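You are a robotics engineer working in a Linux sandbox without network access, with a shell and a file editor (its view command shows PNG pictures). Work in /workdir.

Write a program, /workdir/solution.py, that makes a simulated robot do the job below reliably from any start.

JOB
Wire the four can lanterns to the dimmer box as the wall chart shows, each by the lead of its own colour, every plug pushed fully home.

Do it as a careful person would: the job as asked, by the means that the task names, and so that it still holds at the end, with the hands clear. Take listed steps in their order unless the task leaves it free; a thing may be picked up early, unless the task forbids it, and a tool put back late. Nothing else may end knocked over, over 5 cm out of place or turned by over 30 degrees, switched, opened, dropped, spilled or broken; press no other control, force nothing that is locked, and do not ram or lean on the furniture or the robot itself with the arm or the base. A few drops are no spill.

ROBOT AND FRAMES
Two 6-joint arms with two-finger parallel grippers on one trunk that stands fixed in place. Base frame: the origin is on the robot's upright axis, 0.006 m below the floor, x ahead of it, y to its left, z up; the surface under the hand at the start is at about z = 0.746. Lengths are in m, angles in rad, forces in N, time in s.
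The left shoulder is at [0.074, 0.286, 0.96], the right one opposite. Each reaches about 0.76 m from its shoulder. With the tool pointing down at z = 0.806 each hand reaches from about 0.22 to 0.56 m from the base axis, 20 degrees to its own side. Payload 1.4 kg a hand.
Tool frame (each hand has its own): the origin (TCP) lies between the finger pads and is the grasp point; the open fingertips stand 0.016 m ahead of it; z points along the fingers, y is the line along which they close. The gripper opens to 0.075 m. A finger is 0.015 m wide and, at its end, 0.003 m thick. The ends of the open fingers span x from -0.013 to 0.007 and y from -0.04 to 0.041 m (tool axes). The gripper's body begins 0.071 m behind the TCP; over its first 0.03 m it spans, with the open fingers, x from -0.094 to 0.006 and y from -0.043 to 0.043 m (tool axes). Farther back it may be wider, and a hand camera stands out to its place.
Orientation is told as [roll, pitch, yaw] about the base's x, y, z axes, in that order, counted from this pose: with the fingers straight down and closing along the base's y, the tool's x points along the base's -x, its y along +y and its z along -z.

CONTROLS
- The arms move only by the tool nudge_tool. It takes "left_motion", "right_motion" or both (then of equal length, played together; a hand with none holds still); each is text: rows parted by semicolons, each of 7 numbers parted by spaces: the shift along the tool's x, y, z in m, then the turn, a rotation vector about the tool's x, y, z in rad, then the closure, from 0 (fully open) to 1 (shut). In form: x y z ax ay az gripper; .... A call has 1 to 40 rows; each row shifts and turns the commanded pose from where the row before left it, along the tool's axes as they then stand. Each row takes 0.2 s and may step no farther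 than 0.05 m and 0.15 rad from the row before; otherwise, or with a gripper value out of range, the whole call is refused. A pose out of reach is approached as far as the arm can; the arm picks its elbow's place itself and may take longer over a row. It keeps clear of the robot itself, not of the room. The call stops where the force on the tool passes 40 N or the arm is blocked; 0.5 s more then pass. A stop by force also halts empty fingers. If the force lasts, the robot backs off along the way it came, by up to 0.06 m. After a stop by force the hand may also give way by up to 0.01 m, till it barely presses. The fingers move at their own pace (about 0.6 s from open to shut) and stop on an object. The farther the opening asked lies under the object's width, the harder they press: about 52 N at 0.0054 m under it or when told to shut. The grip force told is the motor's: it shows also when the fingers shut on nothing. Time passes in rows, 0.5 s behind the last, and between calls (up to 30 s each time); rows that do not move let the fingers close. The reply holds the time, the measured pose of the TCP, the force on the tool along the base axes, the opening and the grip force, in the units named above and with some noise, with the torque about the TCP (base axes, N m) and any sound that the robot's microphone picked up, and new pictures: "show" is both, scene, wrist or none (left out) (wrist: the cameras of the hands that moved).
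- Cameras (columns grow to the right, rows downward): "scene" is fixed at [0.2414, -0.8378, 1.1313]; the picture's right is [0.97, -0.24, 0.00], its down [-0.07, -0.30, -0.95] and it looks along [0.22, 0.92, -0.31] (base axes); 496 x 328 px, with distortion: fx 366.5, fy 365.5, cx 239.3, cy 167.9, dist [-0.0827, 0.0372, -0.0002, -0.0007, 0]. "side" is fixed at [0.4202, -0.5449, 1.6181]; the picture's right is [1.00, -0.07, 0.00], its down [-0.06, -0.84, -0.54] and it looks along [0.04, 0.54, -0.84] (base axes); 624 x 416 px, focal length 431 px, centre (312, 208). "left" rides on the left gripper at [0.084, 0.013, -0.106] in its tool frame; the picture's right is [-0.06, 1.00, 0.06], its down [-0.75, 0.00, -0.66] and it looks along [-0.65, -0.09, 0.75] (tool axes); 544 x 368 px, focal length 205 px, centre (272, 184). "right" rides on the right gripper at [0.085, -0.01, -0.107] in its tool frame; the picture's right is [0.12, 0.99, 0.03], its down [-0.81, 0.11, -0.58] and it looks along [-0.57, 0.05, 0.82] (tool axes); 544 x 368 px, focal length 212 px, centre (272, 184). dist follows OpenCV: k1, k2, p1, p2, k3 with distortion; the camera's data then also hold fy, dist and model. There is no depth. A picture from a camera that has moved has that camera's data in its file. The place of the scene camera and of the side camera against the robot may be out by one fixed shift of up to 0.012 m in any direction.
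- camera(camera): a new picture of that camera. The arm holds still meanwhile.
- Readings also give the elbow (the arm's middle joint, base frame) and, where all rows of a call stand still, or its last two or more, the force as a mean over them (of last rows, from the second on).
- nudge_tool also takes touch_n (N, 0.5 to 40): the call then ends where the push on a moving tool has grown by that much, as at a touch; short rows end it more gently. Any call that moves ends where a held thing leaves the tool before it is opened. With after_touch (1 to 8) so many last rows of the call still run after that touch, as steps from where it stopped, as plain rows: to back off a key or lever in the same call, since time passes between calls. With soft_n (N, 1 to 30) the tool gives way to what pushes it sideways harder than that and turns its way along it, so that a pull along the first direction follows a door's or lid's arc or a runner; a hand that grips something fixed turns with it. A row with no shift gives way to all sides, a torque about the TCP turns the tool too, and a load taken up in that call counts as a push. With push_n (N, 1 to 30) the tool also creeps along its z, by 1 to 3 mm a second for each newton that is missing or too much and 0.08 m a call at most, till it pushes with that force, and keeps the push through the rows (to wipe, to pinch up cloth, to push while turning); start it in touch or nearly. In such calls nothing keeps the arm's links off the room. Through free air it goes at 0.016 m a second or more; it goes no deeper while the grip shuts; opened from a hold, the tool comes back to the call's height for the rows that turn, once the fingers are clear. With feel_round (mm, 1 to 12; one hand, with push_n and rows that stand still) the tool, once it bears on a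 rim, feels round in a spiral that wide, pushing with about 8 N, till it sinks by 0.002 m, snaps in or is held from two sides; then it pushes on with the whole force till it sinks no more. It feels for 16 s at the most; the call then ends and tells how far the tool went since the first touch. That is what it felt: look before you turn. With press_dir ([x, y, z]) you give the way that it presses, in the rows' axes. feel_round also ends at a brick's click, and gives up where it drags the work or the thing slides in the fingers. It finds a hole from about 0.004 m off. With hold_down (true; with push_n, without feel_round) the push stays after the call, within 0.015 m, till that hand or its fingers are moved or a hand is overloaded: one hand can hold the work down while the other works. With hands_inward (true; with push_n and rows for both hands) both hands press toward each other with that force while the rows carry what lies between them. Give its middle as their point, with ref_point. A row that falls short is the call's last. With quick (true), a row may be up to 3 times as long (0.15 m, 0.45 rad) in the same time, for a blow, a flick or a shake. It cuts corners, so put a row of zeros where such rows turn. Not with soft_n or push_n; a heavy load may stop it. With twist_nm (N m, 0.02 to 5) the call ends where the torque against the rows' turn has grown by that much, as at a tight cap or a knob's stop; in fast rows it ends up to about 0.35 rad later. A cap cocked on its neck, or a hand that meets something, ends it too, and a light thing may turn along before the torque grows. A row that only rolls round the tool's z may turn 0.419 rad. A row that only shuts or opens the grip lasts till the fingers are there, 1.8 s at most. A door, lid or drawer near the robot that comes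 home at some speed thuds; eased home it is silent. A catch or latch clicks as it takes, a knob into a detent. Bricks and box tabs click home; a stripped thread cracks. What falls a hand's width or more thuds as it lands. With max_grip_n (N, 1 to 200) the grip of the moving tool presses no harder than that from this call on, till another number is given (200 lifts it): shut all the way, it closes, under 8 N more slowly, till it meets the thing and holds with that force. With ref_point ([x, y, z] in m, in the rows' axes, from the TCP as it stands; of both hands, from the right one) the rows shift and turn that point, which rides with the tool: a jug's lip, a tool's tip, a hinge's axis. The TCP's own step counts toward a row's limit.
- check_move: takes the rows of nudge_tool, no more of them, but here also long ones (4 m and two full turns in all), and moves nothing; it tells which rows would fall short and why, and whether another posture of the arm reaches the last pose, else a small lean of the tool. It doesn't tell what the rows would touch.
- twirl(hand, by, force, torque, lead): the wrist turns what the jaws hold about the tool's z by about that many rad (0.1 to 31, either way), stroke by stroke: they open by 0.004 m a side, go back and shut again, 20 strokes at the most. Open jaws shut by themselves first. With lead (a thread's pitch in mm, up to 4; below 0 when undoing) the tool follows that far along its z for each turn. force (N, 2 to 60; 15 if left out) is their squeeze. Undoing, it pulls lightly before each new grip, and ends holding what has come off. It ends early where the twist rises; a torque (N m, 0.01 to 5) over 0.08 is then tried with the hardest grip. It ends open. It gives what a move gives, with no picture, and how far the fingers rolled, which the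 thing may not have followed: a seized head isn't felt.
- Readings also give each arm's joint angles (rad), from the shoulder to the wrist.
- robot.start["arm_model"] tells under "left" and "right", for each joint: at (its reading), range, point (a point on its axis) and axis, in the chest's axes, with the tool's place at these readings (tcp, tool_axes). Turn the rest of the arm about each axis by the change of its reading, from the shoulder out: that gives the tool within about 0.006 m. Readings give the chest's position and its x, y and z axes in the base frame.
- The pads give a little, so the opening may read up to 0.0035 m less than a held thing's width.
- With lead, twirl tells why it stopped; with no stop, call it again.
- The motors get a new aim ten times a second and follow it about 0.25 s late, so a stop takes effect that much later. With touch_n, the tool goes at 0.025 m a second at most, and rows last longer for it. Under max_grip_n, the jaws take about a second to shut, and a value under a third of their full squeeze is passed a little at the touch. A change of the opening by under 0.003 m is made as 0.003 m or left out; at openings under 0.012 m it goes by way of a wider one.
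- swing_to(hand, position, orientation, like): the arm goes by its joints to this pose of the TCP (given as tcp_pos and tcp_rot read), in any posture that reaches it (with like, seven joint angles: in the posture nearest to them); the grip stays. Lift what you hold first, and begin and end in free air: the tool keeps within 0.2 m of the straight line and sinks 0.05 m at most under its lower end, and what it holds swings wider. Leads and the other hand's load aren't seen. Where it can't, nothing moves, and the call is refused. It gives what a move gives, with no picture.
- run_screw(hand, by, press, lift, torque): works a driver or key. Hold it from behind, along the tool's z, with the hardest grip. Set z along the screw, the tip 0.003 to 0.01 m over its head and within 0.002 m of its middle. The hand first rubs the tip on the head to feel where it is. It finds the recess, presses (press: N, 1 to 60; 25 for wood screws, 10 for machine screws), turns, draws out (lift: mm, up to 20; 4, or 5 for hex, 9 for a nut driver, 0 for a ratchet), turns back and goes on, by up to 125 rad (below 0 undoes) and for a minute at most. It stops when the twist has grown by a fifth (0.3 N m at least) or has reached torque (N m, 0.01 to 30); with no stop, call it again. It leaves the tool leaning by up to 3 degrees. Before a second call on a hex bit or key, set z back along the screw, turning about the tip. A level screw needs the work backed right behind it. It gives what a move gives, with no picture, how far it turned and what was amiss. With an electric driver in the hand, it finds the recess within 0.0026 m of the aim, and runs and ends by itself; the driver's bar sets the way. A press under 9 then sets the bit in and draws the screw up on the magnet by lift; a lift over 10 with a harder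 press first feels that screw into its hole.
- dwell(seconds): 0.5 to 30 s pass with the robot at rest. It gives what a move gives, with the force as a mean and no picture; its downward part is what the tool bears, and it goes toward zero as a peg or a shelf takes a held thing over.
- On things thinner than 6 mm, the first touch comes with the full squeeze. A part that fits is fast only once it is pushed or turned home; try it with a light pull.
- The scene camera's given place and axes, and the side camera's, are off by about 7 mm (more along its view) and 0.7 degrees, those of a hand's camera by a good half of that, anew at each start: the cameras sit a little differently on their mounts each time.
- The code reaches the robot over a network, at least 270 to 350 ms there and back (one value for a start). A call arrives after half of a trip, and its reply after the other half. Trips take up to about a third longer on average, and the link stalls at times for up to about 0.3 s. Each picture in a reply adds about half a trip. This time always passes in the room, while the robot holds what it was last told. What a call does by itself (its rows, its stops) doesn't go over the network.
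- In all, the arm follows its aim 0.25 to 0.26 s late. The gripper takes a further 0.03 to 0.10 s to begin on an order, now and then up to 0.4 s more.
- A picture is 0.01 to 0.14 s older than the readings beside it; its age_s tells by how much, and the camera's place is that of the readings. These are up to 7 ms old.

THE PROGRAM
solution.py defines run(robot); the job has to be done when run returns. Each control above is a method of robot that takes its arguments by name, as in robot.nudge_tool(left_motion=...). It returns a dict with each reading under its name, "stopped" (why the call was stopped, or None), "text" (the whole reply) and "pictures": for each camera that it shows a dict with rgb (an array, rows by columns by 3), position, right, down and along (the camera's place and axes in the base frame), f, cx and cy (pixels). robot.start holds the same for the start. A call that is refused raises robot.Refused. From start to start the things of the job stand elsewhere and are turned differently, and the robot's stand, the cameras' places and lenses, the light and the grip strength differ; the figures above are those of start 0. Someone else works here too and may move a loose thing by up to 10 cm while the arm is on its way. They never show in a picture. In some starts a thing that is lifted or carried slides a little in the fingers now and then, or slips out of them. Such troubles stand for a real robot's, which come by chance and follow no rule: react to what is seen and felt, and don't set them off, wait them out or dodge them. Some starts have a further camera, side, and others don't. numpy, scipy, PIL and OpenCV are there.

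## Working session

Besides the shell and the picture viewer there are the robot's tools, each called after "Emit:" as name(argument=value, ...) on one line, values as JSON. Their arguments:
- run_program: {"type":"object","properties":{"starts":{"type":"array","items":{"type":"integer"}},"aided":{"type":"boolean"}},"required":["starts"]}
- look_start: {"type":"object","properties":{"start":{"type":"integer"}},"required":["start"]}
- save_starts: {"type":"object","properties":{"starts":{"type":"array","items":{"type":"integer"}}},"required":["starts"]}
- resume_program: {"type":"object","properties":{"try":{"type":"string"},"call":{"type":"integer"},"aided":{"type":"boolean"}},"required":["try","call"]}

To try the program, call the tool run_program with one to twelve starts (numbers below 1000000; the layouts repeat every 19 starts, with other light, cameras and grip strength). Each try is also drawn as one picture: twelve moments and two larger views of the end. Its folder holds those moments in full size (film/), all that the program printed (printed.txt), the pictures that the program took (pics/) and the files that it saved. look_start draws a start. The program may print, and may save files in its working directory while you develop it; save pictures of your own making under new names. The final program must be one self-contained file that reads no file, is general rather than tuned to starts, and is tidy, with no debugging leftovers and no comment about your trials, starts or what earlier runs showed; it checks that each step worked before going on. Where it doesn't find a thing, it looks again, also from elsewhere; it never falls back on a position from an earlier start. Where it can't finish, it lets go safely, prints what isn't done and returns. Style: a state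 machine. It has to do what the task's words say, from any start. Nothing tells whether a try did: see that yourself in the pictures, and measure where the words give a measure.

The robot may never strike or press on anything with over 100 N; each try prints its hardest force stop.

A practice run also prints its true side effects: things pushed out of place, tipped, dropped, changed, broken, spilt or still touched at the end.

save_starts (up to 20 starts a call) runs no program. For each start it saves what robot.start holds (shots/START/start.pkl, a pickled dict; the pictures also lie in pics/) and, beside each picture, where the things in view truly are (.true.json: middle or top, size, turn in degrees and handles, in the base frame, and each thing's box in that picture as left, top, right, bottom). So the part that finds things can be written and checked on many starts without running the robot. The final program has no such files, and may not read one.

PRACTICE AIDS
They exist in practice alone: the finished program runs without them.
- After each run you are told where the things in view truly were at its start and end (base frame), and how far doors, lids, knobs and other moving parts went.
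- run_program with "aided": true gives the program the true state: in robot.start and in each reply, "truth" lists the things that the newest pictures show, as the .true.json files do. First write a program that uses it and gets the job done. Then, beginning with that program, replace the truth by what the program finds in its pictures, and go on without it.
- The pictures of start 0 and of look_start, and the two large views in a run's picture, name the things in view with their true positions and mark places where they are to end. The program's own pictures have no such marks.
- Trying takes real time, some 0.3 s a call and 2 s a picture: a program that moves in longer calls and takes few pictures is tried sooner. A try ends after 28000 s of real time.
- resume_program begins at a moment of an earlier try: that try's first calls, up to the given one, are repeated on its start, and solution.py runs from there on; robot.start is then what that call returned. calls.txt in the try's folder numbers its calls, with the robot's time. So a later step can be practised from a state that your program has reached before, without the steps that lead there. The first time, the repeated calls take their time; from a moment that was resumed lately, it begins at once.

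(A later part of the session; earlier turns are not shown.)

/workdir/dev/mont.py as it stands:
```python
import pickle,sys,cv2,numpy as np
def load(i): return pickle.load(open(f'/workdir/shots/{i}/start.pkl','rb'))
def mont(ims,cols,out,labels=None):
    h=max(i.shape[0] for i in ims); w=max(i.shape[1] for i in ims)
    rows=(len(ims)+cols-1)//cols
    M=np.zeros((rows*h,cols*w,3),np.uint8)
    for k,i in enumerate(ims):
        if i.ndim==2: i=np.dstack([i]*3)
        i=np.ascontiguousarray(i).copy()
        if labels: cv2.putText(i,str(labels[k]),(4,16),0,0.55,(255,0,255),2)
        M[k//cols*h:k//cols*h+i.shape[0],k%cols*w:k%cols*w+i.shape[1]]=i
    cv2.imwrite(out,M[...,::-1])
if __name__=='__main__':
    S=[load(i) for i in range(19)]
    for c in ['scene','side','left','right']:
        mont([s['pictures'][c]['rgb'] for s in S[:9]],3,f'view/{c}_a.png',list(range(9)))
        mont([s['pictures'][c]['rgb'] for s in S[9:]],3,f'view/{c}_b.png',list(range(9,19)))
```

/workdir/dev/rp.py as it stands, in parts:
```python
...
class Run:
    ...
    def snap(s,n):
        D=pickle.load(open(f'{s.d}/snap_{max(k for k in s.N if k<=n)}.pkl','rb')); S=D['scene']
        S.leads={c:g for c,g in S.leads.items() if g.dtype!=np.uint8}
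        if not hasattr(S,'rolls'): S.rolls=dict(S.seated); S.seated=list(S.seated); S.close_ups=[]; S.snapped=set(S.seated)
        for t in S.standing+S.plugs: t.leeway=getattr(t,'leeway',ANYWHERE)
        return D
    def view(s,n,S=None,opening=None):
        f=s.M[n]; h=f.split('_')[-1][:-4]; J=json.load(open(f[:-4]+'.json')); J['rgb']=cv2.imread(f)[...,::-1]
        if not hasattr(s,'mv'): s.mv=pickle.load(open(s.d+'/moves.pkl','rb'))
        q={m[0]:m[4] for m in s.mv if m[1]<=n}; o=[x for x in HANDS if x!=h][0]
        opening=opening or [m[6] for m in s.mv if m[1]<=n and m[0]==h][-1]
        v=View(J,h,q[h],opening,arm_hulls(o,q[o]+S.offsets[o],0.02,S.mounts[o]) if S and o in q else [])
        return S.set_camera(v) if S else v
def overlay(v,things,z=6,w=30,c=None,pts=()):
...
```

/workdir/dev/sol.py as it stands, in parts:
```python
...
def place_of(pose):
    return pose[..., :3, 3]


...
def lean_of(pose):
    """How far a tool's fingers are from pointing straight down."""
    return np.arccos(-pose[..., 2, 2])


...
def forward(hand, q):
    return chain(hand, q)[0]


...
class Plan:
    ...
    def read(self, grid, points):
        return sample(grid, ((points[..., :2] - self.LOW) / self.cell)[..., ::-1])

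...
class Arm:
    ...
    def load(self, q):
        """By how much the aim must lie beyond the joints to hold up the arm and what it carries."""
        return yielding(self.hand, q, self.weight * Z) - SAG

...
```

```bash
cd /workdir; ls dev; cat dev/log.py; cat dev/rp.py
```

```text
__pycache__
bench.py
build.py
draw.py
ds.py
ed.py
err.py
fit0.pkl
fit0.py
fit1.py
fit2.py
judge.py
kin.py
last.sh
layouts.py
lg.sh
log.py
maps.py
mont.py
mp.py
mv.py
ov.py
pics.py
pz.py
resume.pkl
rp.py
scene_0.pkl
scene_1.pkl
scene_10.pkl
scene_11.pkl
scene_12.pkl
scene_13.pkl
scene_14.pkl
scene_15.pkl
scene_16.pkl
scene_17.pkl
scene_18.pkl
scene_2.pkl
scene_3.pkl
scene_4.pkl
scene_5.pkl
scene_6.pkl
scene_7.pkl
scene_8.pkl
scene_9.pkl
seg.sh
sol.py
t1.py
t2.py
t3.py
t_air.py
t_arr.py
t_cal.py
t_cal2.py
t_chart.py
t_chart2.py
t_col.py
t_cov.py
t_foreign.py
t_fr.py
t_glance.py
t_hand.py
t_held.py
t_look.py
t_loop.py
t_mv.py
t_pick.py
t_plan.py
t_survey.py
t_tail.py
t_tex.py
t_thin.py
t_tip.py
t_views.py
t_wide.py
t_y.py
t_y2.py
tex_front.png
tex_lan.png
tex_top.png
tips.py
truth.py
truth_0.json
truth_1.json
truth_10.json
truth_11.json
truth_12.json
truth_13.json
truth_14.json
truth_15.json
truth_16.json
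truth_17.json
truth_18.json
truth_2.json
truth_3.json
truth_4.json
truth_5.json
truth_6.json
truth_7.json
truth_8.json
truth_9.json
x1.py
x1p.py
x2.py
x3.py
x4.py
x5.py
xl.py
zoom.py
# ---- dev logging tail
import os,sys,time,pickle,traceback,copy
os.environ['OMP_NUM_THREADS']='1'; cv2.setNumThreads(1)
np.set_printoptions(precision=1,suppress=True,linewidth=200)
class Spy:
    def __init__(s,r): s.r=r; s.start=r.start; s.Refused=r.Refused; s.n=0; s.t=0; s.truth=r.start.get('truth')
    def __getattr__(s,name):
        def call(**k):
            s.n+=1; r=getattr(s.r,name)(**k); s.t=r.get('time_s',s.t)
            if name=='camera':
                s.truth=r.get('truth'); TRUTH[s.n]=s.truth
            for l in r['text'].split('\n'):
                if l.startswith(('heard','stopped')) or 'out of reach' in l: print('   !',s.n,l[:250])
            return r
        return call
MOVES=[]; TRUTH={}
def hook(cls,name,after=None,before=None):
    f=getattr(cls,name)
    def g(self,*a,**k):
        b=before(self,*a,**k) if before else None
        r=f(self,*a,**k)
        try: after and after(self,r,b,*a,**k)
        except Exception as e: print('hook error',name,e)
        return r
    setattr(cls,name,g)
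def desc(t): return f'{t} {np.round(t.place[:2]*1000).astype(int)} {np.degrees(t.heading):.0f}'
def sk(s): return s.colour[0]+'LB'[s.on_box]
def snapshot(W):
    S=copy.copy(W.scene); S.close_ups=[]
    D={k:v for k,v in W.__dict__.items() if k not in('robot','scene','planner','arms','views')}
    D.update(scene=S,planner={k:v for k,v in W.planner.__dict__.items() if k not in('scene','lanes','hindrances')},arms={h:{k:v for k,v in a.__dict__.items() if k not in('robot','scene')} for h,a in W.arms.items()})
    return D
def state_in(name):
    def before(W):
        print(f'[{W.robot.n}] t{W.robot.t:.0f} r{time.time()-T0:.0f} {name}')
        if name in('choose','look','finish','line_up','recover'): pickle.dump(snapshot(W),open(f'snap_{W.robot.n}.pkl','wb'))
    return before
def chosen(W,r,b):
    e=W.errand
    if e and r!=State.FINISH: print(' =>',W.robot.n,e.hand,desc(e.thing),'->',sk(e.socket) if e.socket else (np.round(place_of(e.goal)[:2]*1000).tolist(),round(np.degrees(heading_of(e.goal)))),f'cost {e.cost:.2f} lean {np.arccos(-e.grip[2,2]):.2f} hd {np.degrees(np.arctan2(-e.grip[0,1],e.grip[1,1])):.0f} roll {e.roll} open {e.opening}'+(f' skew {rotation_of(e.skew)}' if e.skew is not None and abs(rotation_of(e.skew)).max()>.01 else ''))
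def install():
    import types
    m=types.ModuleType('sol'); m.__dict__.update(globals()); sys.modules['sol']=m
    for v in list(globals().values()):
        if isinstance(v,type) and v.__module__==__name__: v.__module__='sol'
    for st in State: hook(Wiring,st.name.lower(),before=state_in(st.name.lower()))
    hook(Wiring,'choose',after=chosen)
    hook(Arm,'take',after=lambda a,r,b,reply:MOVES.append((a.hand,a.robot.n,None,None,a.readings,getattr(a,'command',None),a.opening,a.force)))
    hook(Wiring,'shut',after=lambda W,r,b,g:print(f'    shut [{W.robot.n}]',place_of(W.errand.grip@g)[:1]*1000,'w',W.arm.opening))
    def held(W,r,b,view=None):
        if view: print(f'    held [{W.robot.n}] {W.slides[-1][0]*1000:.1f} {np.degrees(W.slides[-1][1]):.1f} w',W.arm.opening)
    hook(Wiring,'check_hold',after=held)
    hook(Wiring,'carry',after=lambda W,r,b,p:print(f'    carry [{W.robot.n}] lag',place_of(W.arm.tool-p)*1000))
    hook(Wiring,'find_hole',before=lambda W:print('    from',W.reached()*1000))
    hook(Wiring,'in_hole',after=lambda W,r,b,w:print(f'    tip [{W.robot.n}]',W.reached()*1000,'' if r else 'MISS'))
    hook(Wiring,'twist',before=lambda W,*a:W.reached(),after=lambda W,r,b,f,g:print(f'    twist',g,'d',(W.reached()-b)*1000,'F',W.arm.force@W.mouth[:3,:3]))
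    hook(Scene,'gaps',after=lambda S,r,b,v:print('    gaps',len(v),' '.join(f'{sk(s)} {g*1000:.1f}' for s,g in r.items())))
    hook(Scene,'spot_plugs',after=lambda S,r,b,v:len(S.plugs)!=len(S.pending) and print('    plugs',len(v),''.join(p.colour[0] for p in S.plugs),'of',''.join(s.colour[0] for s in S.pending)))
    def upd(S,r,b,views):
        o=[f'{t.colour} {(t.place-place_of(p))[:2]*1000} {np.degrees(wrap(t.heading-heading_of(p))):.0f}' for t,p in zip(S.standing,b) if length(t.place-place_of(p))>.006 or abs(wrap(t.heading-heading_of(p)))>.08]
        if o: print('    update',len(views),o,r)
    hook(Scene,'update',before=lambda S,v:[t.pose for t in S.standing],after=upd)
    hook(Wiring,'glance',before=lambda W,*a:[t.pose for t in W.scene.standing],after=lambda W,r,b,*a:upd(W.scene,'',b,[r]))
def restore(W,f):
    D=pickle.load(open(f,'rb')); S=D.pop('scene')
    W.scene.__dict__.update(S.__dict__); W.planner.__dict__.update(D.pop('planner'))
    for h,a in D.pop('arms').items(): W.arms[h].__dict__.update(a)
    W.__dict__.update(D); W.robot.n=int(f.split('_')[-1][:-4])
def body(W): W.run()
MOST_SETBACKS=9; MOST_ERRANDS=26
def run(robot):
    global T0; T0=time.time(); install()
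    o=sys.stdout; sys.stdout=open('out.txt','w',buffering=1)
    try: W=Wiring(Spy(robot)); body(W)
    except Exception: traceback.print_exc(file=sys.stdout); print('CRASH',file=o)
    finally: pickle.dump(MOVES,open('moves.pkl','wb')); pickle.dump(TRUTH,open('truth.pkl','wb')); sys.stdout=o
    print('seated',len(W.scene.seated),'errands',W.errands,'setbacks',W.setbacks)
"""replay helpers: views and snapshots of a run"""
import os; os.path.exists("/workdir/view/a.png") and os.remove("/workdir/view/a.png")
from sol import *
import glob,json,pickle
from mont import mont
np.set_printoptions(precision=1,suppress=True,linewidth=200)
class Run:
    def __init__(s,name):
        s.d=d=glob.glob('/workdir/runs/'+name)[0]
        C=[int(l.split()[0]) for l in open(d+'/calls.txt') if 'camera' in l and l[0].isdigit()]
        F=sorted([f for f in glob.glob(d+'/pics/*.png') if '/000_' not in f],key=lambda f:int(f.split('/')[-1].split('_')[0]))
        s.mv=pickle.load(open(d+'/moves.pkl','rb'))
        s.M=dict(zip(C[::-1],F[::-1])); s.N=sorted(int(f.split('_')[-1][:-4]) for f in glob.glob(d+'/snap_*.pkl'))
    def snap(s,n):
        D=pickle.load(open(f'{s.d}/snap_{max(k for k in s.N if k<=n)}.pkl','rb')); S=D['scene']
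        S.leads={c:g for c,g in S.leads.items() if g.dtype!=np.uint8}
        if not hasattr(S,'rolls'): S.rolls=dict(S.seated); S.seated=list(S.seated); S.close_ups=[]; S.snapped=set(S.seated)
        for t in S.standing+S.plugs: t.leeway=getattr(t,'leeway',ANYWHERE)
        return D
    def view(s,n,S=None,opening=None):
        f=s.M[n]; h=f.split('_')[-1][:-4]; J=json.load(open(f[:-4]+'.json')); J['rgb']=cv2.imread(f)[...,::-1]
        if not hasattr(s,'mv'): s.mv=pickle.load(open(s.d+'/moves.pkl','rb'))
        q={m[0]:m[4] for m in s.mv if m[1]<=n}; o=[x for x in HANDS if x!=h][0]
        opening=opening or [m[6] for m in s.mv if m[1]<=n and m[0]==h][-1]
        v=View(J,h,q[h],opening,arm_hulls(o,q[o]+S.offsets[o],0.02,S.mounts[o]) if S and o in q else [])
        return S.set_camera(v) if S else v
def overlay(v,things,z=6,w=30,c=None,pts=()):
    c=np.round(v.project(apply(v.tool,0.012*Z)) if c is None else c).astype(int); lo=c-w
    im=cv2.resize(np.clip(v.image,0,255).astype(np.uint8)[lo[1]:lo[1]+2*w,lo[0]:lo[0]+2*w],None,fx=z,fy=z,interpolation=cv2.INTER_CUBIC)
    px=lambda p:tuple(np.round((p-lo+.5)*z-.5).astype(int).tolist())
    for t in things:
        C=np.array(list(itertools.product((-1,1),repeat=3)))
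        for a,b in itertools.combinations(C,2):
            if (a!=b).sum()==1: cv2.line(im,*[px(v.project(apply(t.frame,x*Plug.HALF))) for x in (a,b)],(255,0,255),1,cv2.LINE_AA)
        cv2.circle(im,px(v.project(apply(t.frame,Plug.TIP*X))),3,(0,255,255),-1)
    for p in pts: cv2.circle(im,px(p),2,(255,255,255),-1)
    return im[::-1,::-1]
def full(v,S,things=None,sight=(),z=1.0):
    im=np.ascontiguousarray(cv2.resize(np.clip(v.image,0,255).astype(np.uint8),None,fx=z,fy=z,interpolation=cv2.INTER_CUBIC))
    px=lambda p:tuple(np.round((np.nan_to_num(p,nan=-99).clip(-3000,3000)+.5)*z-.5).astype(int).tolist())
    C=np.array(list(itertools.product((-1,1),repeat=3)))
    for t in things or S.standing:
        dx,dy,_,lo,hi=t.SOLIDS[0]
        if isinstance(t,Plug): dx=Plug.HALF[0]
        for a,b in itertools.combinations(C,2):
            P=[v.project(apply(t.frame,x*(dx,dy,(hi-lo)/2)+(hi+lo)/2*Z)) for x in (a,b)]
            if (a!=b).sum()==1 and np.isfinite(P).all(): cv2.line(im,*map(px,P),(255,0,255),1,cv2.LINE_AA)
    for s in sight:
        if s.view is v:
            for p,e in zip(s.pixels,s.errors()): cv2.circle(im,px(p),2,(0,255,255) if abs(e)<1.8 else (255,0,0),-1)
    return im[::-1,::-1]
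```

```bash
cd /workdir && cat dev/lg.sh dev/seg.sh dev/mv.py dev/ed.py dev/pics.py dev/x5.py; ls runs | tail -14; bash dev/lg.sh runs/052_start588 | grep -v '^    gaps.*[^f]$' | cut -c1-200 | head -90
```

```text
#!/bin/bash
# compact log
for r in "$@"; do for d in /workdir/runs/$r; do echo "== $(basename $d)"
grep -v -E '\] t[0-9]+ r[0-9]+ (pick|let_go|lay|recover|choose|find_hole|push_home|lift_lantern|line_up|look|survey|read_chart)|^    (held|twist|from|shut)|^    tip.*\] $|^The chart|^Not done|^  File|^ +[~^]|^    (try:|def |state =|r=f)|stops so far|\] t[0-9]+ r[0-9]+ (lower|back_off)|! [0-9]+ stopped' $d/out.txt | python3 -c "
import sys,re
for l in sys.stdin:
    l=l.rstrip()
    if l==globals().get('last'): continue
    last=l
    if l.startswith('    carry') and max(abs(float(x)) for x in l.split('lag [')[1][:-1].split())<7: continue
    if l.startswith('    gaps') and all(abs(float(x))<2 for x in l.split()[3::2]): continue
    if 'heard: snap' in l: print(' SNAP',end=''); continue
    l=l.replace(' hd -0','').replace(' hd 0','').replace(' roll 0.0 ',' ').replace(' open 0.032','').replace(' lean 0.78','').replace('.0,',',').replace('.0]',']')
    print('\n'+l[:170],end='')
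print()"; done; done
#!/bin/bash
# seg.sh run from to : raw log between two call numbers
python3 - "$@" <<'P'
import sys,re,glob
f=glob.glob('/workdir/runs/'+sys.argv[1])[0]+'/out.txt'; a,b=map(int,sys.argv[2:4]); n=0
for l in open(f):
    m=re.search(r'\[(\d+)\]',l)
    if m: n=int(m[1])
    if a<=n<=b: print(re.sub(' +',' ',l.rstrip())[:150],end='\n' if not l.startswith('    twist') else '')
P
"""true movements of standing things, with the state in which they showed"""
from rp import *
import sys,re
for r in sys.argv[1:]:
  for d in sorted(glob.glob('/workdir/runs/'+r)):
    T=pickle.load(open(d+'/truth.pkl','rb')); last={}; print('==',d.split('/')[-1])
    st=[(int(m[1]),m[2]) for m in re.finditer(r'^\[(\d+)\] t\d+ r\d+ (\w+)',open(d+'/out.txt').read(),re.M)]
    for n in sorted(T):
        for t in T[n] or []:
            if 'lantern' in t['name'] or 'box' in t['name']:
                if t['name'] in last:
                    m,o=last[t['name']]; dd=np.subtract(t['centre'],o['centre'])*1000; a=(t['yaw']-o['yaw']+180)%360-180
                    if length(dd)>2.5 or abs(a)>2: print(f" {m}-{n} {t['name'].split()[0]} {dd.round()} {a} tilt {t['tilt']}",[s for k,s in st if k<n][-1],[s for k,s in st if m<=k<n][:3])
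                last[t['name']]=n,t
"""ed(file, old, new): exact single replacement in a source part"""
import glob
def ed(f,old,new,n=1):
    p=glob.glob('/workdir/src/'+f+'*')[0] if f[0]=='p' else '/workdir/dev/'+f
    s=open(p).read(); assert s.count(old)>=1 and (n==0 or s.count(old)==n),(f,s.count(old),old[:60]); open(p,'w').write(s.replace(old,new))
def between(f,a,b,new):
    """replace from the start of a up to (not including) b; b=None: to the end"""
    p=glob.glob('/workdir/src/'+f+'*')[0] if f[0]=='p' else '/workdir/dev/'+f
    s=open(p).read(); assert s.count(a)==1,(f,s.count(a),a); i=s.index(a); j=s.index(b,i+1) if b else len(s); open(p,'w').write(s[:i]+new+s[j:])
"""pics.py run k1 k2 ... : fitted pictures"""
from rp import *
from draw import draw
import sys
ims=[];N=[]
for a in sys.argv[1:]:
    if 'start' in a: R=Run(a); continue
    if a[0]=='m': ims.append(cv2.resize(draw(R.snap(int(a[1:]))['scene'])[40:],(381,258))); N.append(a); continue
    k=min(k for k in R.M if k>=int(a)); S=R.snap(k)['scene']; v=R.view(k,S); S.track([v],[],(.025,.015),play=.01); sg=S.track([v],[]); ims.append(full(v,S,z=.7)); N.append(k)
mont(ims,4,'../view/a.png',N)
def body(W):
    restore(W,SNAP)
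    for a in W.arms.values(): a.take(W.robot.start)
    W.choose(); W.errand=W.planner.shoving(W.planner.havens[0]); arm=W.arm; pose=W.errand.thing.pose
    def say(k):
        r=W.robot.camera(camera=arm.hand); b=[t for t in r['truth'] if 'box' in t['name']]
        print(k,'tip',apply(np.linalg.inv(pose)@arm.tool,FINGERTIPS)*1000,'F',arm.force@pose[:3,:3],[(t['centre'],t['yaw'],t['tilt']) for t in b])
    hook(Arm,'press',after=lambda a,r,b,p,q,f:say(f@pose[:3,:3]))
    hook(Arm,'move',after=lambda a,r,b,*p,**k:say('move'))
    P=Arm.press
    def press(a,p,q,f):
        for i in range(0,len(p),4): P(a,p[i:i+4],q,f)
    Arm.press=press
    W.shove_box()
    r=W.robot.camera(camera='scene'); print([t['centre'] for t in r['truth'] if 'yellow lead' in t['name']])
051_start397
051_start398
052_start570
052_start571
052_start572
052_start573
052_start574
052_start576
052_start577
052_start578
052_start580
052_start581
052_start582
052_start588
== 052_start588
grep: /workdir/runs/runs/052_start588/out.txt: No such file or directory
```

```bash
cd /workdir && sed -n 1,255p src/p3_things.py
```

```text
# ---------------------------------------------------------------- the things on the table

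ANYWHERE, NEARBY, UNMOVED = (0.02, 0.2), (0.004, 0.04), (0.0007, 0.007)  # how far a thing may be shifted and turned
MARK_NOISE, EDGE_NOISE = 0.3, 0.6  # in pixels


@dataclass
class Sighting:
    """Points of a thing, each seen to lie on the line through a pixel across a normal."""
    view: View
    thing: object
    points: np.ndarray
    pixels: np.ndarray
    normals: np.ndarray
    noise: float
    missed: int = 0  # how many more should have been seen

    @classmethod
    def of_points(cls, view, thing, points, pixels, noise, missed=0):
        return cls(view, thing, np.reshape(points, (-1, 3)).repeat(2, 0), np.reshape(pixels, (-1, 2)).repeat(2, 0),
                   np.tile(np.eye(2), (len(points), 1)), noise, 2 * missed)

    def errors(self):
        seen = self.view.project(apply(self.thing.frame, self.points))
        return np.nan_to_num(((self.pixels - seen) * self.normals).sum(1))


def block_edges(half):
    """Points along the edges of a block, and for each the normals of the two faces that meet there."""
    points, normals = [], []
    for k, i, j in itertools.product(range(3), (-1, 1), (-1, 1)):
        along, first, second = np.roll(np.eye(3), -k, 0) * [[1], [i], [j]]
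        for part in (-0.7, -0.25, 0.25, 0.7):
            points.append((along * part + first + second) * half)
            normals.append((first, second))
    return np.array(points), np.array(normals)


class Thing:
    """A rigid thing. Its x is the way that a plug is pushed in, its z is up; sizes are those at scale 1."""

    SOLIDS = ()  # upright prisms: half depth, half width, radius added all round, bottom, top
    REST = 0.0  # the height of its origin over the table
    GIVE = (0.0007, 0.008)  # how far its height and its tilt may differ from lying flat
    WIDTHS = (0, 0)  # between what openings the fingers stop on it
    SQUEEZE = 200  # how hard they may press it

    def __init__(self, colour, pose, scale):
        self.colour, self.pose, self.scale = colour, pose, scale
        self.known, self.leeway = None, ANYWHERE  # its pose as earlier pictures had it, and how sure that is
        self.rest, self.up = self.REST * scale, Z

    def __str__(self):
        return f"{self.colour} {type(self).__name__.lower()}"

    @property
    def place(self):
        return place_of(self.pose)

    @property
    def heading(self):
        return heading_of(self.pose)

    @property
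    def frame(self):
        return self.pose @ np.diag([self.scale] * 3 + [1])

    @property
    def whereabouts(self):
        return self.colour, *np.round(self.place[:2] / 0.04)

    def footprint(self, margin=0.0):
        """Points all round its foot, in its own axes."""
        depth, width = np.multiply(self.SOLIDS[0][:2], self.scale) + margin
        corners = [(depth * i, width * j, 0) for i, j in ((1, 1), (1, -1), (-1, -1), (-1, 1), (1, 1))]
        return np.vstack([np.linspace(a, b, 6, endpoint=False) for a, b in itertools.pairwise(corners)])

    def expect(self, leeway):
        self.known, self.leeway = self.pose, leeway

    def socket(self, number):
        return self.pose @ shift(self.marks(number)[0].middle * self.scale)

    def hulls(self):
        round_about = np.exp(1j * (np.arange(16) + 0.5) * np.pi / 8)
        return [apply(self.frame, [(np.sign(a.real) * dx + r * a.real, np.sign(a.imag) * dy + r * a.imag, z)
                                   for a in round_about for z in (bottom, top)])
                for dx, dy, r, bottom, top in self.SOLIDS]

    def distance(self, points):
        local = apply(np.linalg.inv(self.frame), points)
        x, y, z = abs(local[..., 0]), abs(local[..., 1]), local[..., 2]
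        least = np.inf
        for dx, dy, r, _, top in self.SOLIDS:
            least = np.minimum(least, corner_distance(corner_distance(x - dx, y - dy) - r, z - top))
        return least * self.scale

    def doubt(self, table):
        """The shift and turn to where it would be expected without pictures, and how sure each of them is."""
        known = self.pose if self.known is None else self.known
        (slide, swing), (sink, tilt) = self.leeway, self.GIVE
        return ([*(place_of(known) - self.place)[:2], table + self.rest - self.place[2],
                 *np.cross(self.pose[:3, 2], self.up)[:2], wrap(heading_of(known) - self.heading)],
                [slide, slide, sink, tilt, tilt, swing])

    def agreed(self, sightings):
        """Those of its points that were seen where its model has them."""
        return [point for s in sightings if s.thing is self for point in s.points[abs(s.errors()) < 1.8]]

    def missing(self, sightings, enough, share):
        """Whether enough of its points were looked for, and less than this share of them was found."""
        sought = sum(len(s.points) + s.missed for s in sightings if s.thing is self)
        return sought >= enough and len(self.agreed(sightings)) < share * sought

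    def confirmed(self, sightings):
        return not self.missing(sightings, 10, 0.55)

    def mark_sightings(self, view, marks, reach, hidden):
        points, pixels, missed = [], [], 0
        covered = widen(hidden, 4)
        for mark in marks:
            pixel, likeness = view.find_mark(mark, self.frame, reach, hidden)
            middle, normal = apply(self.frame, mark.middle), self.pose[:3, :3] @ np.cross(mark.across, mark.up)
            if likeness > 0.72:
                points.append(mark.middle)
                pixels.append(pixel)
            elif unit(view.eye - middle) @ normal > max(0.45, 1.6 * length(view.eye - middle)):
                missed += view.inside(view.project(middle), 20) and sample(covered, view.project(middle[None]))[0] == 0
        return [Sighting.of_points(view, self, points, pixels, MARK_NOISE, missed)]

    def edge_sightings(self, view, points, outward, reach, hidden, dark=False):
        world = apply(self.frame, points)
        start, normals = view.project(world), view.edge_normals(world, outward @ self.pose[:3, :3].T)
        sought = view.inside(start) & (sample(hidden, start) < 0.5)
        if not sought.any():
            return []
        span = np.clip(reach * view.focal / view.depth(world).mean(), 3, 30)
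        found, pixels = (view.find_dark_edges(start, normals, span) if dark
                         else view.find_colour_edges(self.colour, start, normals, span))
        sought &= ~found | (sample(hidden, pixels + 2 * normals) < 0.5) & view.inside(pixels)
        found &= sought
        missed = 0 if dark else (sought & ~found).sum()
        return [Sighting(view, self, points[found], pixels[found], normals[found], EDGE_NOISE, missed)]

    def outline(self, view, half, rounding, middle=0):
        """Points on the outline of a block with rounded edges, and the way outward at each."""
        points, normals = block_edges(half - rounding)
        facing = np.einsum("ijk,ik->ij", normals, apply(np.linalg.inv(self.frame), view.eye) - middle - points)
        outward, seen = unit(np.einsum("ij,ijk->ik", abs(facing[:, ::-1]), normals)), facing.prod(1) < 0
        return (middle + points + outward * rounding)[seen], outward[seen]


def corner_distance(a, b):
    """The signed distance from a corner, given those from its two faces."""
    return np.where((a > 0) & (b > 0), np.sqrt(a * a + b * b), np.maximum(a, b))


class Can(Thing):
    """A lantern as long as it is not known which way it faces."""

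    RADIUS, HEIGHT, PAINT = 0.0306, 0.167, (0.0632, 0.1637)
    SOLIDS = ((0.041, 0.041, 0, 0, 0.061), (0, 0, 0.0315, 0.061, HEIGHT))

    def sightings(self, view, reach, hidden):
        x, y, _ = apply(np.linalg.inv(self.frame), view.eye)
        edge = np.arccos(min(0.99, self.RADIUS / np.hypot(x, y)))
        low, high = self.PAINT
        spots = [(side * edge, z, 0) for side in (-1, 1) for z in np.linspace(low + 0.01, high - 0.01, 7)]
        spots += [(a * edge, z, up) for z, up in ((low, -1), (high, 1)) for a in np.linspace(-0.6, 0.6, 5)]
        angle, height, up = np.array(spots).T[..., None]
        radial = np.cos(angle + np.arctan2(y, x)) * X + np.sin(angle + np.arctan2(y, x)) * Y
        return self.edge_sightings(view, radial * self.RADIUS + height * Z, np.where(up, up * Z, radial), reach, hidden)


class Lantern(Can):
    BASE, WEIGHT = np.array([0.041, 0.041, 0.029]), 10.5
    WIDTHS, SQUEEZE = (0.05, 0.068), 30
    RING = Mark(np.array([-0.041, 0, 0.0385]), -Y, Z, 0.016,
                lambda u, v: 0.5 + 0.5 * (disc(0.0118, u, v) - disc(0.0063, u, v) - disc(0.003, u, v)))

    def marks(self, _):
        return [self.RING]

    def sightings(self, view, reach, hidden):
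        points, outward = self.outline(view, self.BASE, 0.002, 0.032 * Z)
        upper, covered = points[:, 2] > 0.015, hidden | widen(view.coloured | view.cover(self.hulls()[1:]), 2)
        return (super().sightings(view, reach, hidden)
                + self.edge_sightings(view, points[upper], outward[upper], reach, covered, dark=True)
                + self.mark_sightings(view, [self.RING], reach, hidden | widen(view.coloured, 1)))


class Box(Thing):
    HEIGHT, PITCH = 0.077, 0.03655
    SOLIDS = ((0.048, 0.082, 0, 0, HEIGHT),)
    GIVE = (0.0015, 0.02)

    def __str__(self):
        return "dimmer box"

    def marks(self, number):
        """An outlet's hole, the digit over it and the digit on the top."""
        y = (2.5 - number) * self.PITCH
        return [Mark(np.array([-0.048, y, 0.0383]), -Y, Z, 0.008, lambda u, v: 1 - disc(0.003, u, v)),
                Mark(np.array([-0.048, y, 0.0614]), -Y, Z, 0.012,
                     lambda u, v: digit_print(number, u / 0.0196, v / 0.0196)),
                Mark(np.array([-0.0289, y, self.HEIGHT]), -Y, X, 0.0155,
                     lambda u, v: digit_print(number, u / 0.0238, v / 0.0238))]

    def sightings(self, view, reach, hidden):
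        marks = [mark for number in STROKES for mark in self.marks(number)]
        return self.mark_sightings(view, marks, reach, hidden | widen(view.coloured, 1))

    def confirmed(self, sightings):
        """Whether each of its digits was seen in its place, and more than once."""
        digits = Counter(y for _, y, z in self.agreed(sightings)[::2] if z > 0.05)
        return sum(count > 1 for count in digits.values()) == len(STROKES)


class Plug(Thing):
    HALF, ROUNDING = np.array([0.0128, 0.0059, 0.0059]), 0.0012
    TIP, TAIL, PIN = 0.0228, 0.0228, 0.009
    SOLIDS = ((TAIL, 0.006, 0, -0.006, 0.006),)
    REST = 0.006
    GIVE = (0.0008, 0.05)
    WIDTHS = (0.008, 0.0175)
    ON_EDGE = 0.014  # from this width on it is held by two edges
    REVERSED = -6  # below this sense it lies the other way round

    @property
    def end(self):
        """Where its lead ends."""
        return apply(self.frame, -self.TAIL * X)

    def sightings(self, view, reach, hidden):
        return self.edge_sightings(view, *self.outline(view, self.HALF, self.ROUNDING), reach, hidden)

    def sense(self, view, hidden):
        """Above zero if the view shows its colour at its tail and not at its pin, the more so the nearer it is."""
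        along = np.array([-0.021, -0.019, -0.017, 0.017, 0.019, 0.021])
        pixels = view.project(apply(self.frame, np.outer(along, X)))
        body = view.cover([apply(self.frame, CORNERS * self.HALF)])
        votes = -np.sign(along) * (sample(view.masks[self.colour], pixels) - 0.4)
        return votes @ sample(~(hidden | widen(body, 1)), pixels) / length(self.place - view.eye) ** 2


class Piece(Thing):
    """A short piece of a lead. Its origin is as high as a plug's, so that the same grips fit."""

    SOLIDS = ((0.01, 0.002, 0, -0.006, 0),)
    REST = Plug.REST
    WIDTHS, SQUEEZE = (0.0006, 0.0048), 15

    def __init__(self, colour, pose, scale, end):
        super().__init__(colour, pose, scale)
        self.end = end
```

```bash
cd /workdir && bash dev/lg.sh 052_start588 | grep -v '^    gaps.*[^f]$' | cut -c1-200 | head -70; cd dev; python3 mv.py 052_start588
```

```text
== 052_start588

 => 58 right green lantern [ 637 -159] 67 -> ([477, 141], 67) cost 10.66 lean 1.00 hd -60 open 0.075
 => 84 right red lantern [676 -34] -0 -> ([676, -334], 0) cost 3.27 lean 1.15 hd 45 open 0.075
 => 110 left dimmer box [ 508 -111] -11 -> ([569, -123], -11) cost -0.88 lean 0.88 open 0.075
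[110] t314 r529 shove_box
    update 6 ['box [35.  -3.9] -0'] False
 => 151 right red plug [398 -20] 3 -> rB cost 1.06 SNAP
 => 189 right green plug [330 167] 81 -> gL cost 0.68
    tip [207] [14.1  7.2  1.9] MISS
    update 1 ['green [-2.4 -0.7] -5']
    tip [220] [  4.8  10.7 -21.1] MISS
    carry [224] lag [3.2 0.3 7.5]
    tip [232] [11.3  6.3  0.5] MISS
BACK_OFF: the green plug does not find its socket
 => 272 right red plug [ 301 -394] -86 -> rL cost 1.00 roll 0.5 SNAP
 => 316 right green plug [305  83] 113 -> gL cost 1.14 SNAP
 => 357 right blue plug [ 394 -286] -77 -> bL cost 1.18 SNAP
 => 402 right yellow plug [ 418 -317] -111 -> yB cost 1.38 open 0.034 skew [0.  0.  0.2] SNAP
 => 444 right blue plug [377  79] 90 -> bB cost 0.24 SNAP
 => 484 right green plug [ 224 -285] -133 -> ([360, -320], -56) cost 1.82 lean 0.35 hd 180
 => 513 right green plug [ 357 -328] -75 -> gB cost 0.26 SNAP
 => 581 right yellow piece [ 403 -106] 44 -> ([340, -180], 58) cost 5.63 lean 0.20 open 0.021
LAY: something holds the right hand back
    update 6 ['box [-90.7 -37.9] 68', 'green [ -89.8 -202. ] 3'] False
    gaps 6 rB inf rL -0.5 gL 2.6 bL -0.3 yB inf bB 1.2 gB inf
    plugs 6  of ryyg
    update 12 ['box [-35.6 -56.7] 19'] False
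    plugs 12 y of ry
 => 623 right yellow lantern [570  33] -8 -> ([310, 3], 64) cost 2.82 lean 0.80 hd 45 open 0.075
    carry [631] lag [-1.5 -0.2  7.2]
 => 649 right yellow piece [ 429 -130] 95 -> ([300, -360], 62) cost 4.25 lean 0.50
PICK: the yellow piece is not in the hand
 => 688 right green lantern [397 -59] 63 -> ([412, -14], 63) cost 1.92 lean 0.80 hd 30 open 0.075
 => 714 right yellow plug [446 -85] 19 -> ([520, 80], 65) cost 3.01 lean 0.50 open 0.021 skew [0.3 0.  0. ]
LAY: something holds the right hand back
 => 755 right yellow plug [456 -94] 12 -> yL cost 3.55 lean 0.70 open 0.021
    carry [766] lag [ 3.7 -8.1 -4.5]
    tip [773] [-0.7 -6.7 -9.4] MISS
    carry [778] lag [ 3.3 -7.5 -2.4]
    tip [785] [-0.4 -6.1 -9.6] MISS
    tip [797] [-0.1 -1.1 -9.8] MISS
BACK_OFF: the yellow plug does not find its socket
    carry [805] lag [ 8.1 -8.1 -2.1]
 => 837 right yellow plug [245 -68] 82 -> yL cost 0.88
    tip [853] [ 4.6 -3.4 -5.8] MISS
    tip [864] [ 4.4 -5.9 -3.6] MISS
    tip [877] [ 4.6 -6.5 -2.9] MISS
BACK_OFF: the yellow plug does not find its socket
    carry [885] lag [ 7.  -6.4 -2.8]
 => 917 right yellow plug [248 -66] 82 -> yL cost 1.33 SNAP
[955] t2630 r3928 finish
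All four lanterns are wired.
== 052_start588
 61-72 green [-153.  296.    0.] 2.0 tilt 0 look ['lay', 'let_go', 'look']
 87-100 red [   3. -303.    0.] 0.0 tilt 0 look ['lay', 'let_go', 'look']
 113-127 dimmer [35. -5. -1.] -1.0 tilt 0 look ['look']
 204-212 green [-2.  2.  0.] -5.0 tilt 0 line_up ['find_hole', 'back_off', 'line_up']
 292-306 red [3. 0. 0.] 0.0 tilt 0 look ['find_hole', 'push_home', 'let_go']
 332-345 green [2. 4. 0.] -1.0 tilt 0 look ['find_hole', 'push_home', 'let_go']
 584-597 dimmer [-109.  -47.    9.] 52.0 tilt 17 look ['lay', 'recover', 'lower']
 584-597 green [ -63. -125.    0.] -1.0 tilt 0 look ['lay', 'recover', 'lower']
 597-599 dimmer [15. -7.  8.] 19.0 tilt 32 look []
 597-599 green [  6. -10.   0.] 18.0 tilt 1 look []
 599-601 dimmer [-29. -41. -16.] 16.0 tilt 1 look []
 599-601 green [-32. -66.   2.] -14.0 tilt 2 look []
 626-637 yellow [-266.  -32.    0.] 73.0 tilt 0 look ['lay', 'let_go', 'look']
 691-702 green [15. 41. -2.] 1.0 tilt 0 look ['lay', 'let_go', 'look']
 931-943 dimmer [-1.  3.  0.] -1.0 tilt 1 look ['find_hole', 'push_home', 'let_go']
```

```bash
cd /workdir/dev && python3 pics.py 052_start588 m581 584 597 599 && python3 - <<'P'
from rp import *
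R=Run('052_start588')
S=R.snap(581)['scene']
for m in R.mv:
    if 582<=m[1]<=602:
        h=m[0]; t=forward(h,m[4]+S.offsets[h]); c=forward(h,m[5]+S.offsets[h])
        print(m[1],h,(place_of(t)-S.table*Z)*1000,'aim-',(place_of(c-t))*1000,'lean %.2f'%lean_of(t),'w',m[6],'F',m[7])
P
python3 pics.py 052_start588 m581 584 597 599
```

```text
582 right [ 300.3 -427.7  246. ] aim- [ 0.  -0.2  0. ] lean 0.15 w 0.0226 F [-0.9  0.6  0.4]
583 right [ 399.  -106.7   70.8] aim- [ 5.2  0.7 -2.2] lean 0.20 w 0.0226 F [-4.9 -1.9  0.9]
585 right [ 398.4 -107.8   16.1] aim- [ -2.2  -2.4 -11.4] lean 0.20 w 0.0226 F [-1.8 -1.   4.4]
586 right [ 398.6 -107.1   15.9] aim- [ -2.4  -3.1 -11.2] lean 0.20 w 0.0029 F [-3.7 -0.6  6.6]
587 right [ 400.8 -108.2   70.6] aim- [ 5.4  3.6 13.6] lean 0.20 w 0.0029 F [ 0.3 -0.7 -2.4]
588 right [ 384.9 -131.    71.7] aim- [ 2.3 -0.7  7.8] lean 0.20 w 0.0029 F [ 4.1  2.2 -1.8]
589 right [ 373.4 -151.    77.2] aim- [-12.3 -11.9   1.7] lean 0.27 w 0.0029 F [ 5.1  4.5 -2.3]
590 left [300.5 431.9 247.8] aim- [-0.  -0.  -0.1] lean 0.15 w 0.0749 F [ 0.   0.  -0.1]
591 right [ 375.3 -149.1   77. ] aim- [-1.9 -1.9  0.2] lean 0.28 w 0.0029 F [ 0.4  0.9 -0.5]
592 right [ 377.6 -147.1   15.6] aim- [-5.4 -4.5 -9.8] lean 0.30 w 0.0029 F [-0.8  0.8  4.5]
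593 right [ 377.5 -146.4   15.8] aim- [2.3 0.4 1.2] lean 0.30 w 0.0029 F [-1.7 -2.   1.7]
594 right [ 380.8 -144.    17.3] aim- [-1.1 -2.1 -0.3] lean 0.31 w 0.018 F [-0.3  0.3 -0.1]
595 right [ 379.9 -145.2   53. ] aim- [5.5 0.7 9.3] lean 0.32 w 0.018 F [-0.2  1.4 -3.5]
596 right [ 286.6 -197.8  213.7] aim- [-33.4 -13.8  21.2] lean 0.03 w 0.018 F [  4.6   2.4 -10.1]
598 right [ 449.5 -223.2  231.1] aim- [ 22.8 -17.1  12.6] lean 0.24 w 0.0182 F [-11.8   2.   -9.6]
600 right [ 299.1 -431.7  248.3] aim- [-0.9 -0.8  2.2] lean 0.15 w 0.0218 F [ 3.2 -0.8  2.1]
602 left [251.5 208.4 227.2] aim- [-5.5  3.4 -2.6] lean 0.12 w 0.0749 F [0.8 1.7 1. ]
```

View /workdir/view/a.png

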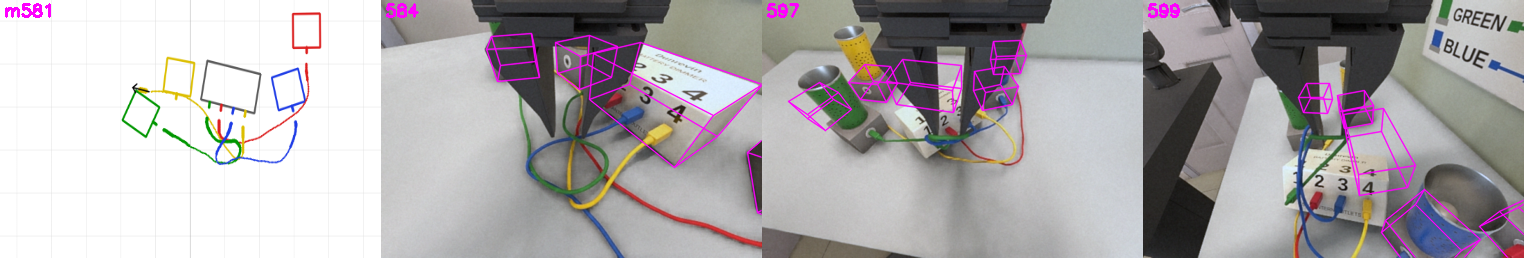

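```bash
cd /workdir/dev && python3 - <<'P'
from rp import *
R=Run('052_start588'); S=R.snap(581)['scene']
ims=[overlay(R.view(k,S),[],z=4,w=55) for k in (597,599,601)]
mont(ims,3,'../view/a.png',[597,599,601])
# statistics of opening after let_go over all runs
import re
L=[]
for d in sorted(glob.glob('/workdir/runs/05[012]_*')):
    mv=pickle.load(open(d+'/moves.pkl','rb')); txt=open(d+'/out.txt').read()
    for m in re.finditer(r'^\[(\d+)\] t\d+ r\d+ let_go',txt,re.M):
        n=int(m[1]); w=[(x[0],x[6]) for x in mv if n<x[1]<=n+3]
        later=[x[6] for x in mv if n+3<x[1]<=n+18 and x[0]==w[0][0]]
        if w[-1][1]<.05: L.append((w[-1][1],w[0][1],w[1][1],later[:3],d[-12:],n))
L.sort(); print(len(L)); [print(l) for l in L[:12]]; print(L[-1])
P
```

```text
387
(0.018, 0.0029, 0.018, [0.018, 0.0182, 0.0218], '052_start588', 592)
(0.0195, 0.0104, 0.0162, [0.0198, 0.0198, 0.0226], '051_start383', 458)
(0.0214, 0.0104, 0.0214, [0.0214, 0.0214, 0.0214], '050_start198', 149)
(0.0214, 0.0104, 0.0214, [0.0214, 0.0214, 0.0214], '050_start198', 191)
(0.0214, 0.0104, 0.0214, [0.0214, 0.0214, 0.0214], '050_start198', 237)
(0.0214, 0.0104, 0.0214, [0.0214, 0.0214, 0.0214], '050_start198', 392)
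(0.0214, 0.0104, 0.0214, [0.0214, 0.0214, 0.0214], '050_start198', 432)
(0.0215, 0.0104, 0.0215, [0.0215, 0.0215, 0.0215], '051_start397', 109)
(0.0215, 0.0104, 0.0215, [0.0215, 0.0215, 0.0215], '051_start397', 149)
(0.0215, 0.0104, 0.0215, [0.0215, 0.0215, 0.0215], '051_start397', 190)
(0.0215, 0.0104, 0.0215, [0.0215, 0.0215, 0.0215], '051_start397', 234)
(0.0215, 0.0104, 0.0215, [0.0215, 0.0215, 0.0215], '051_start397', 274)
(0.0226, 0.0106, 0.0226, [0.0226, 0.0226, 0.0226], '052_start588', 806)
```

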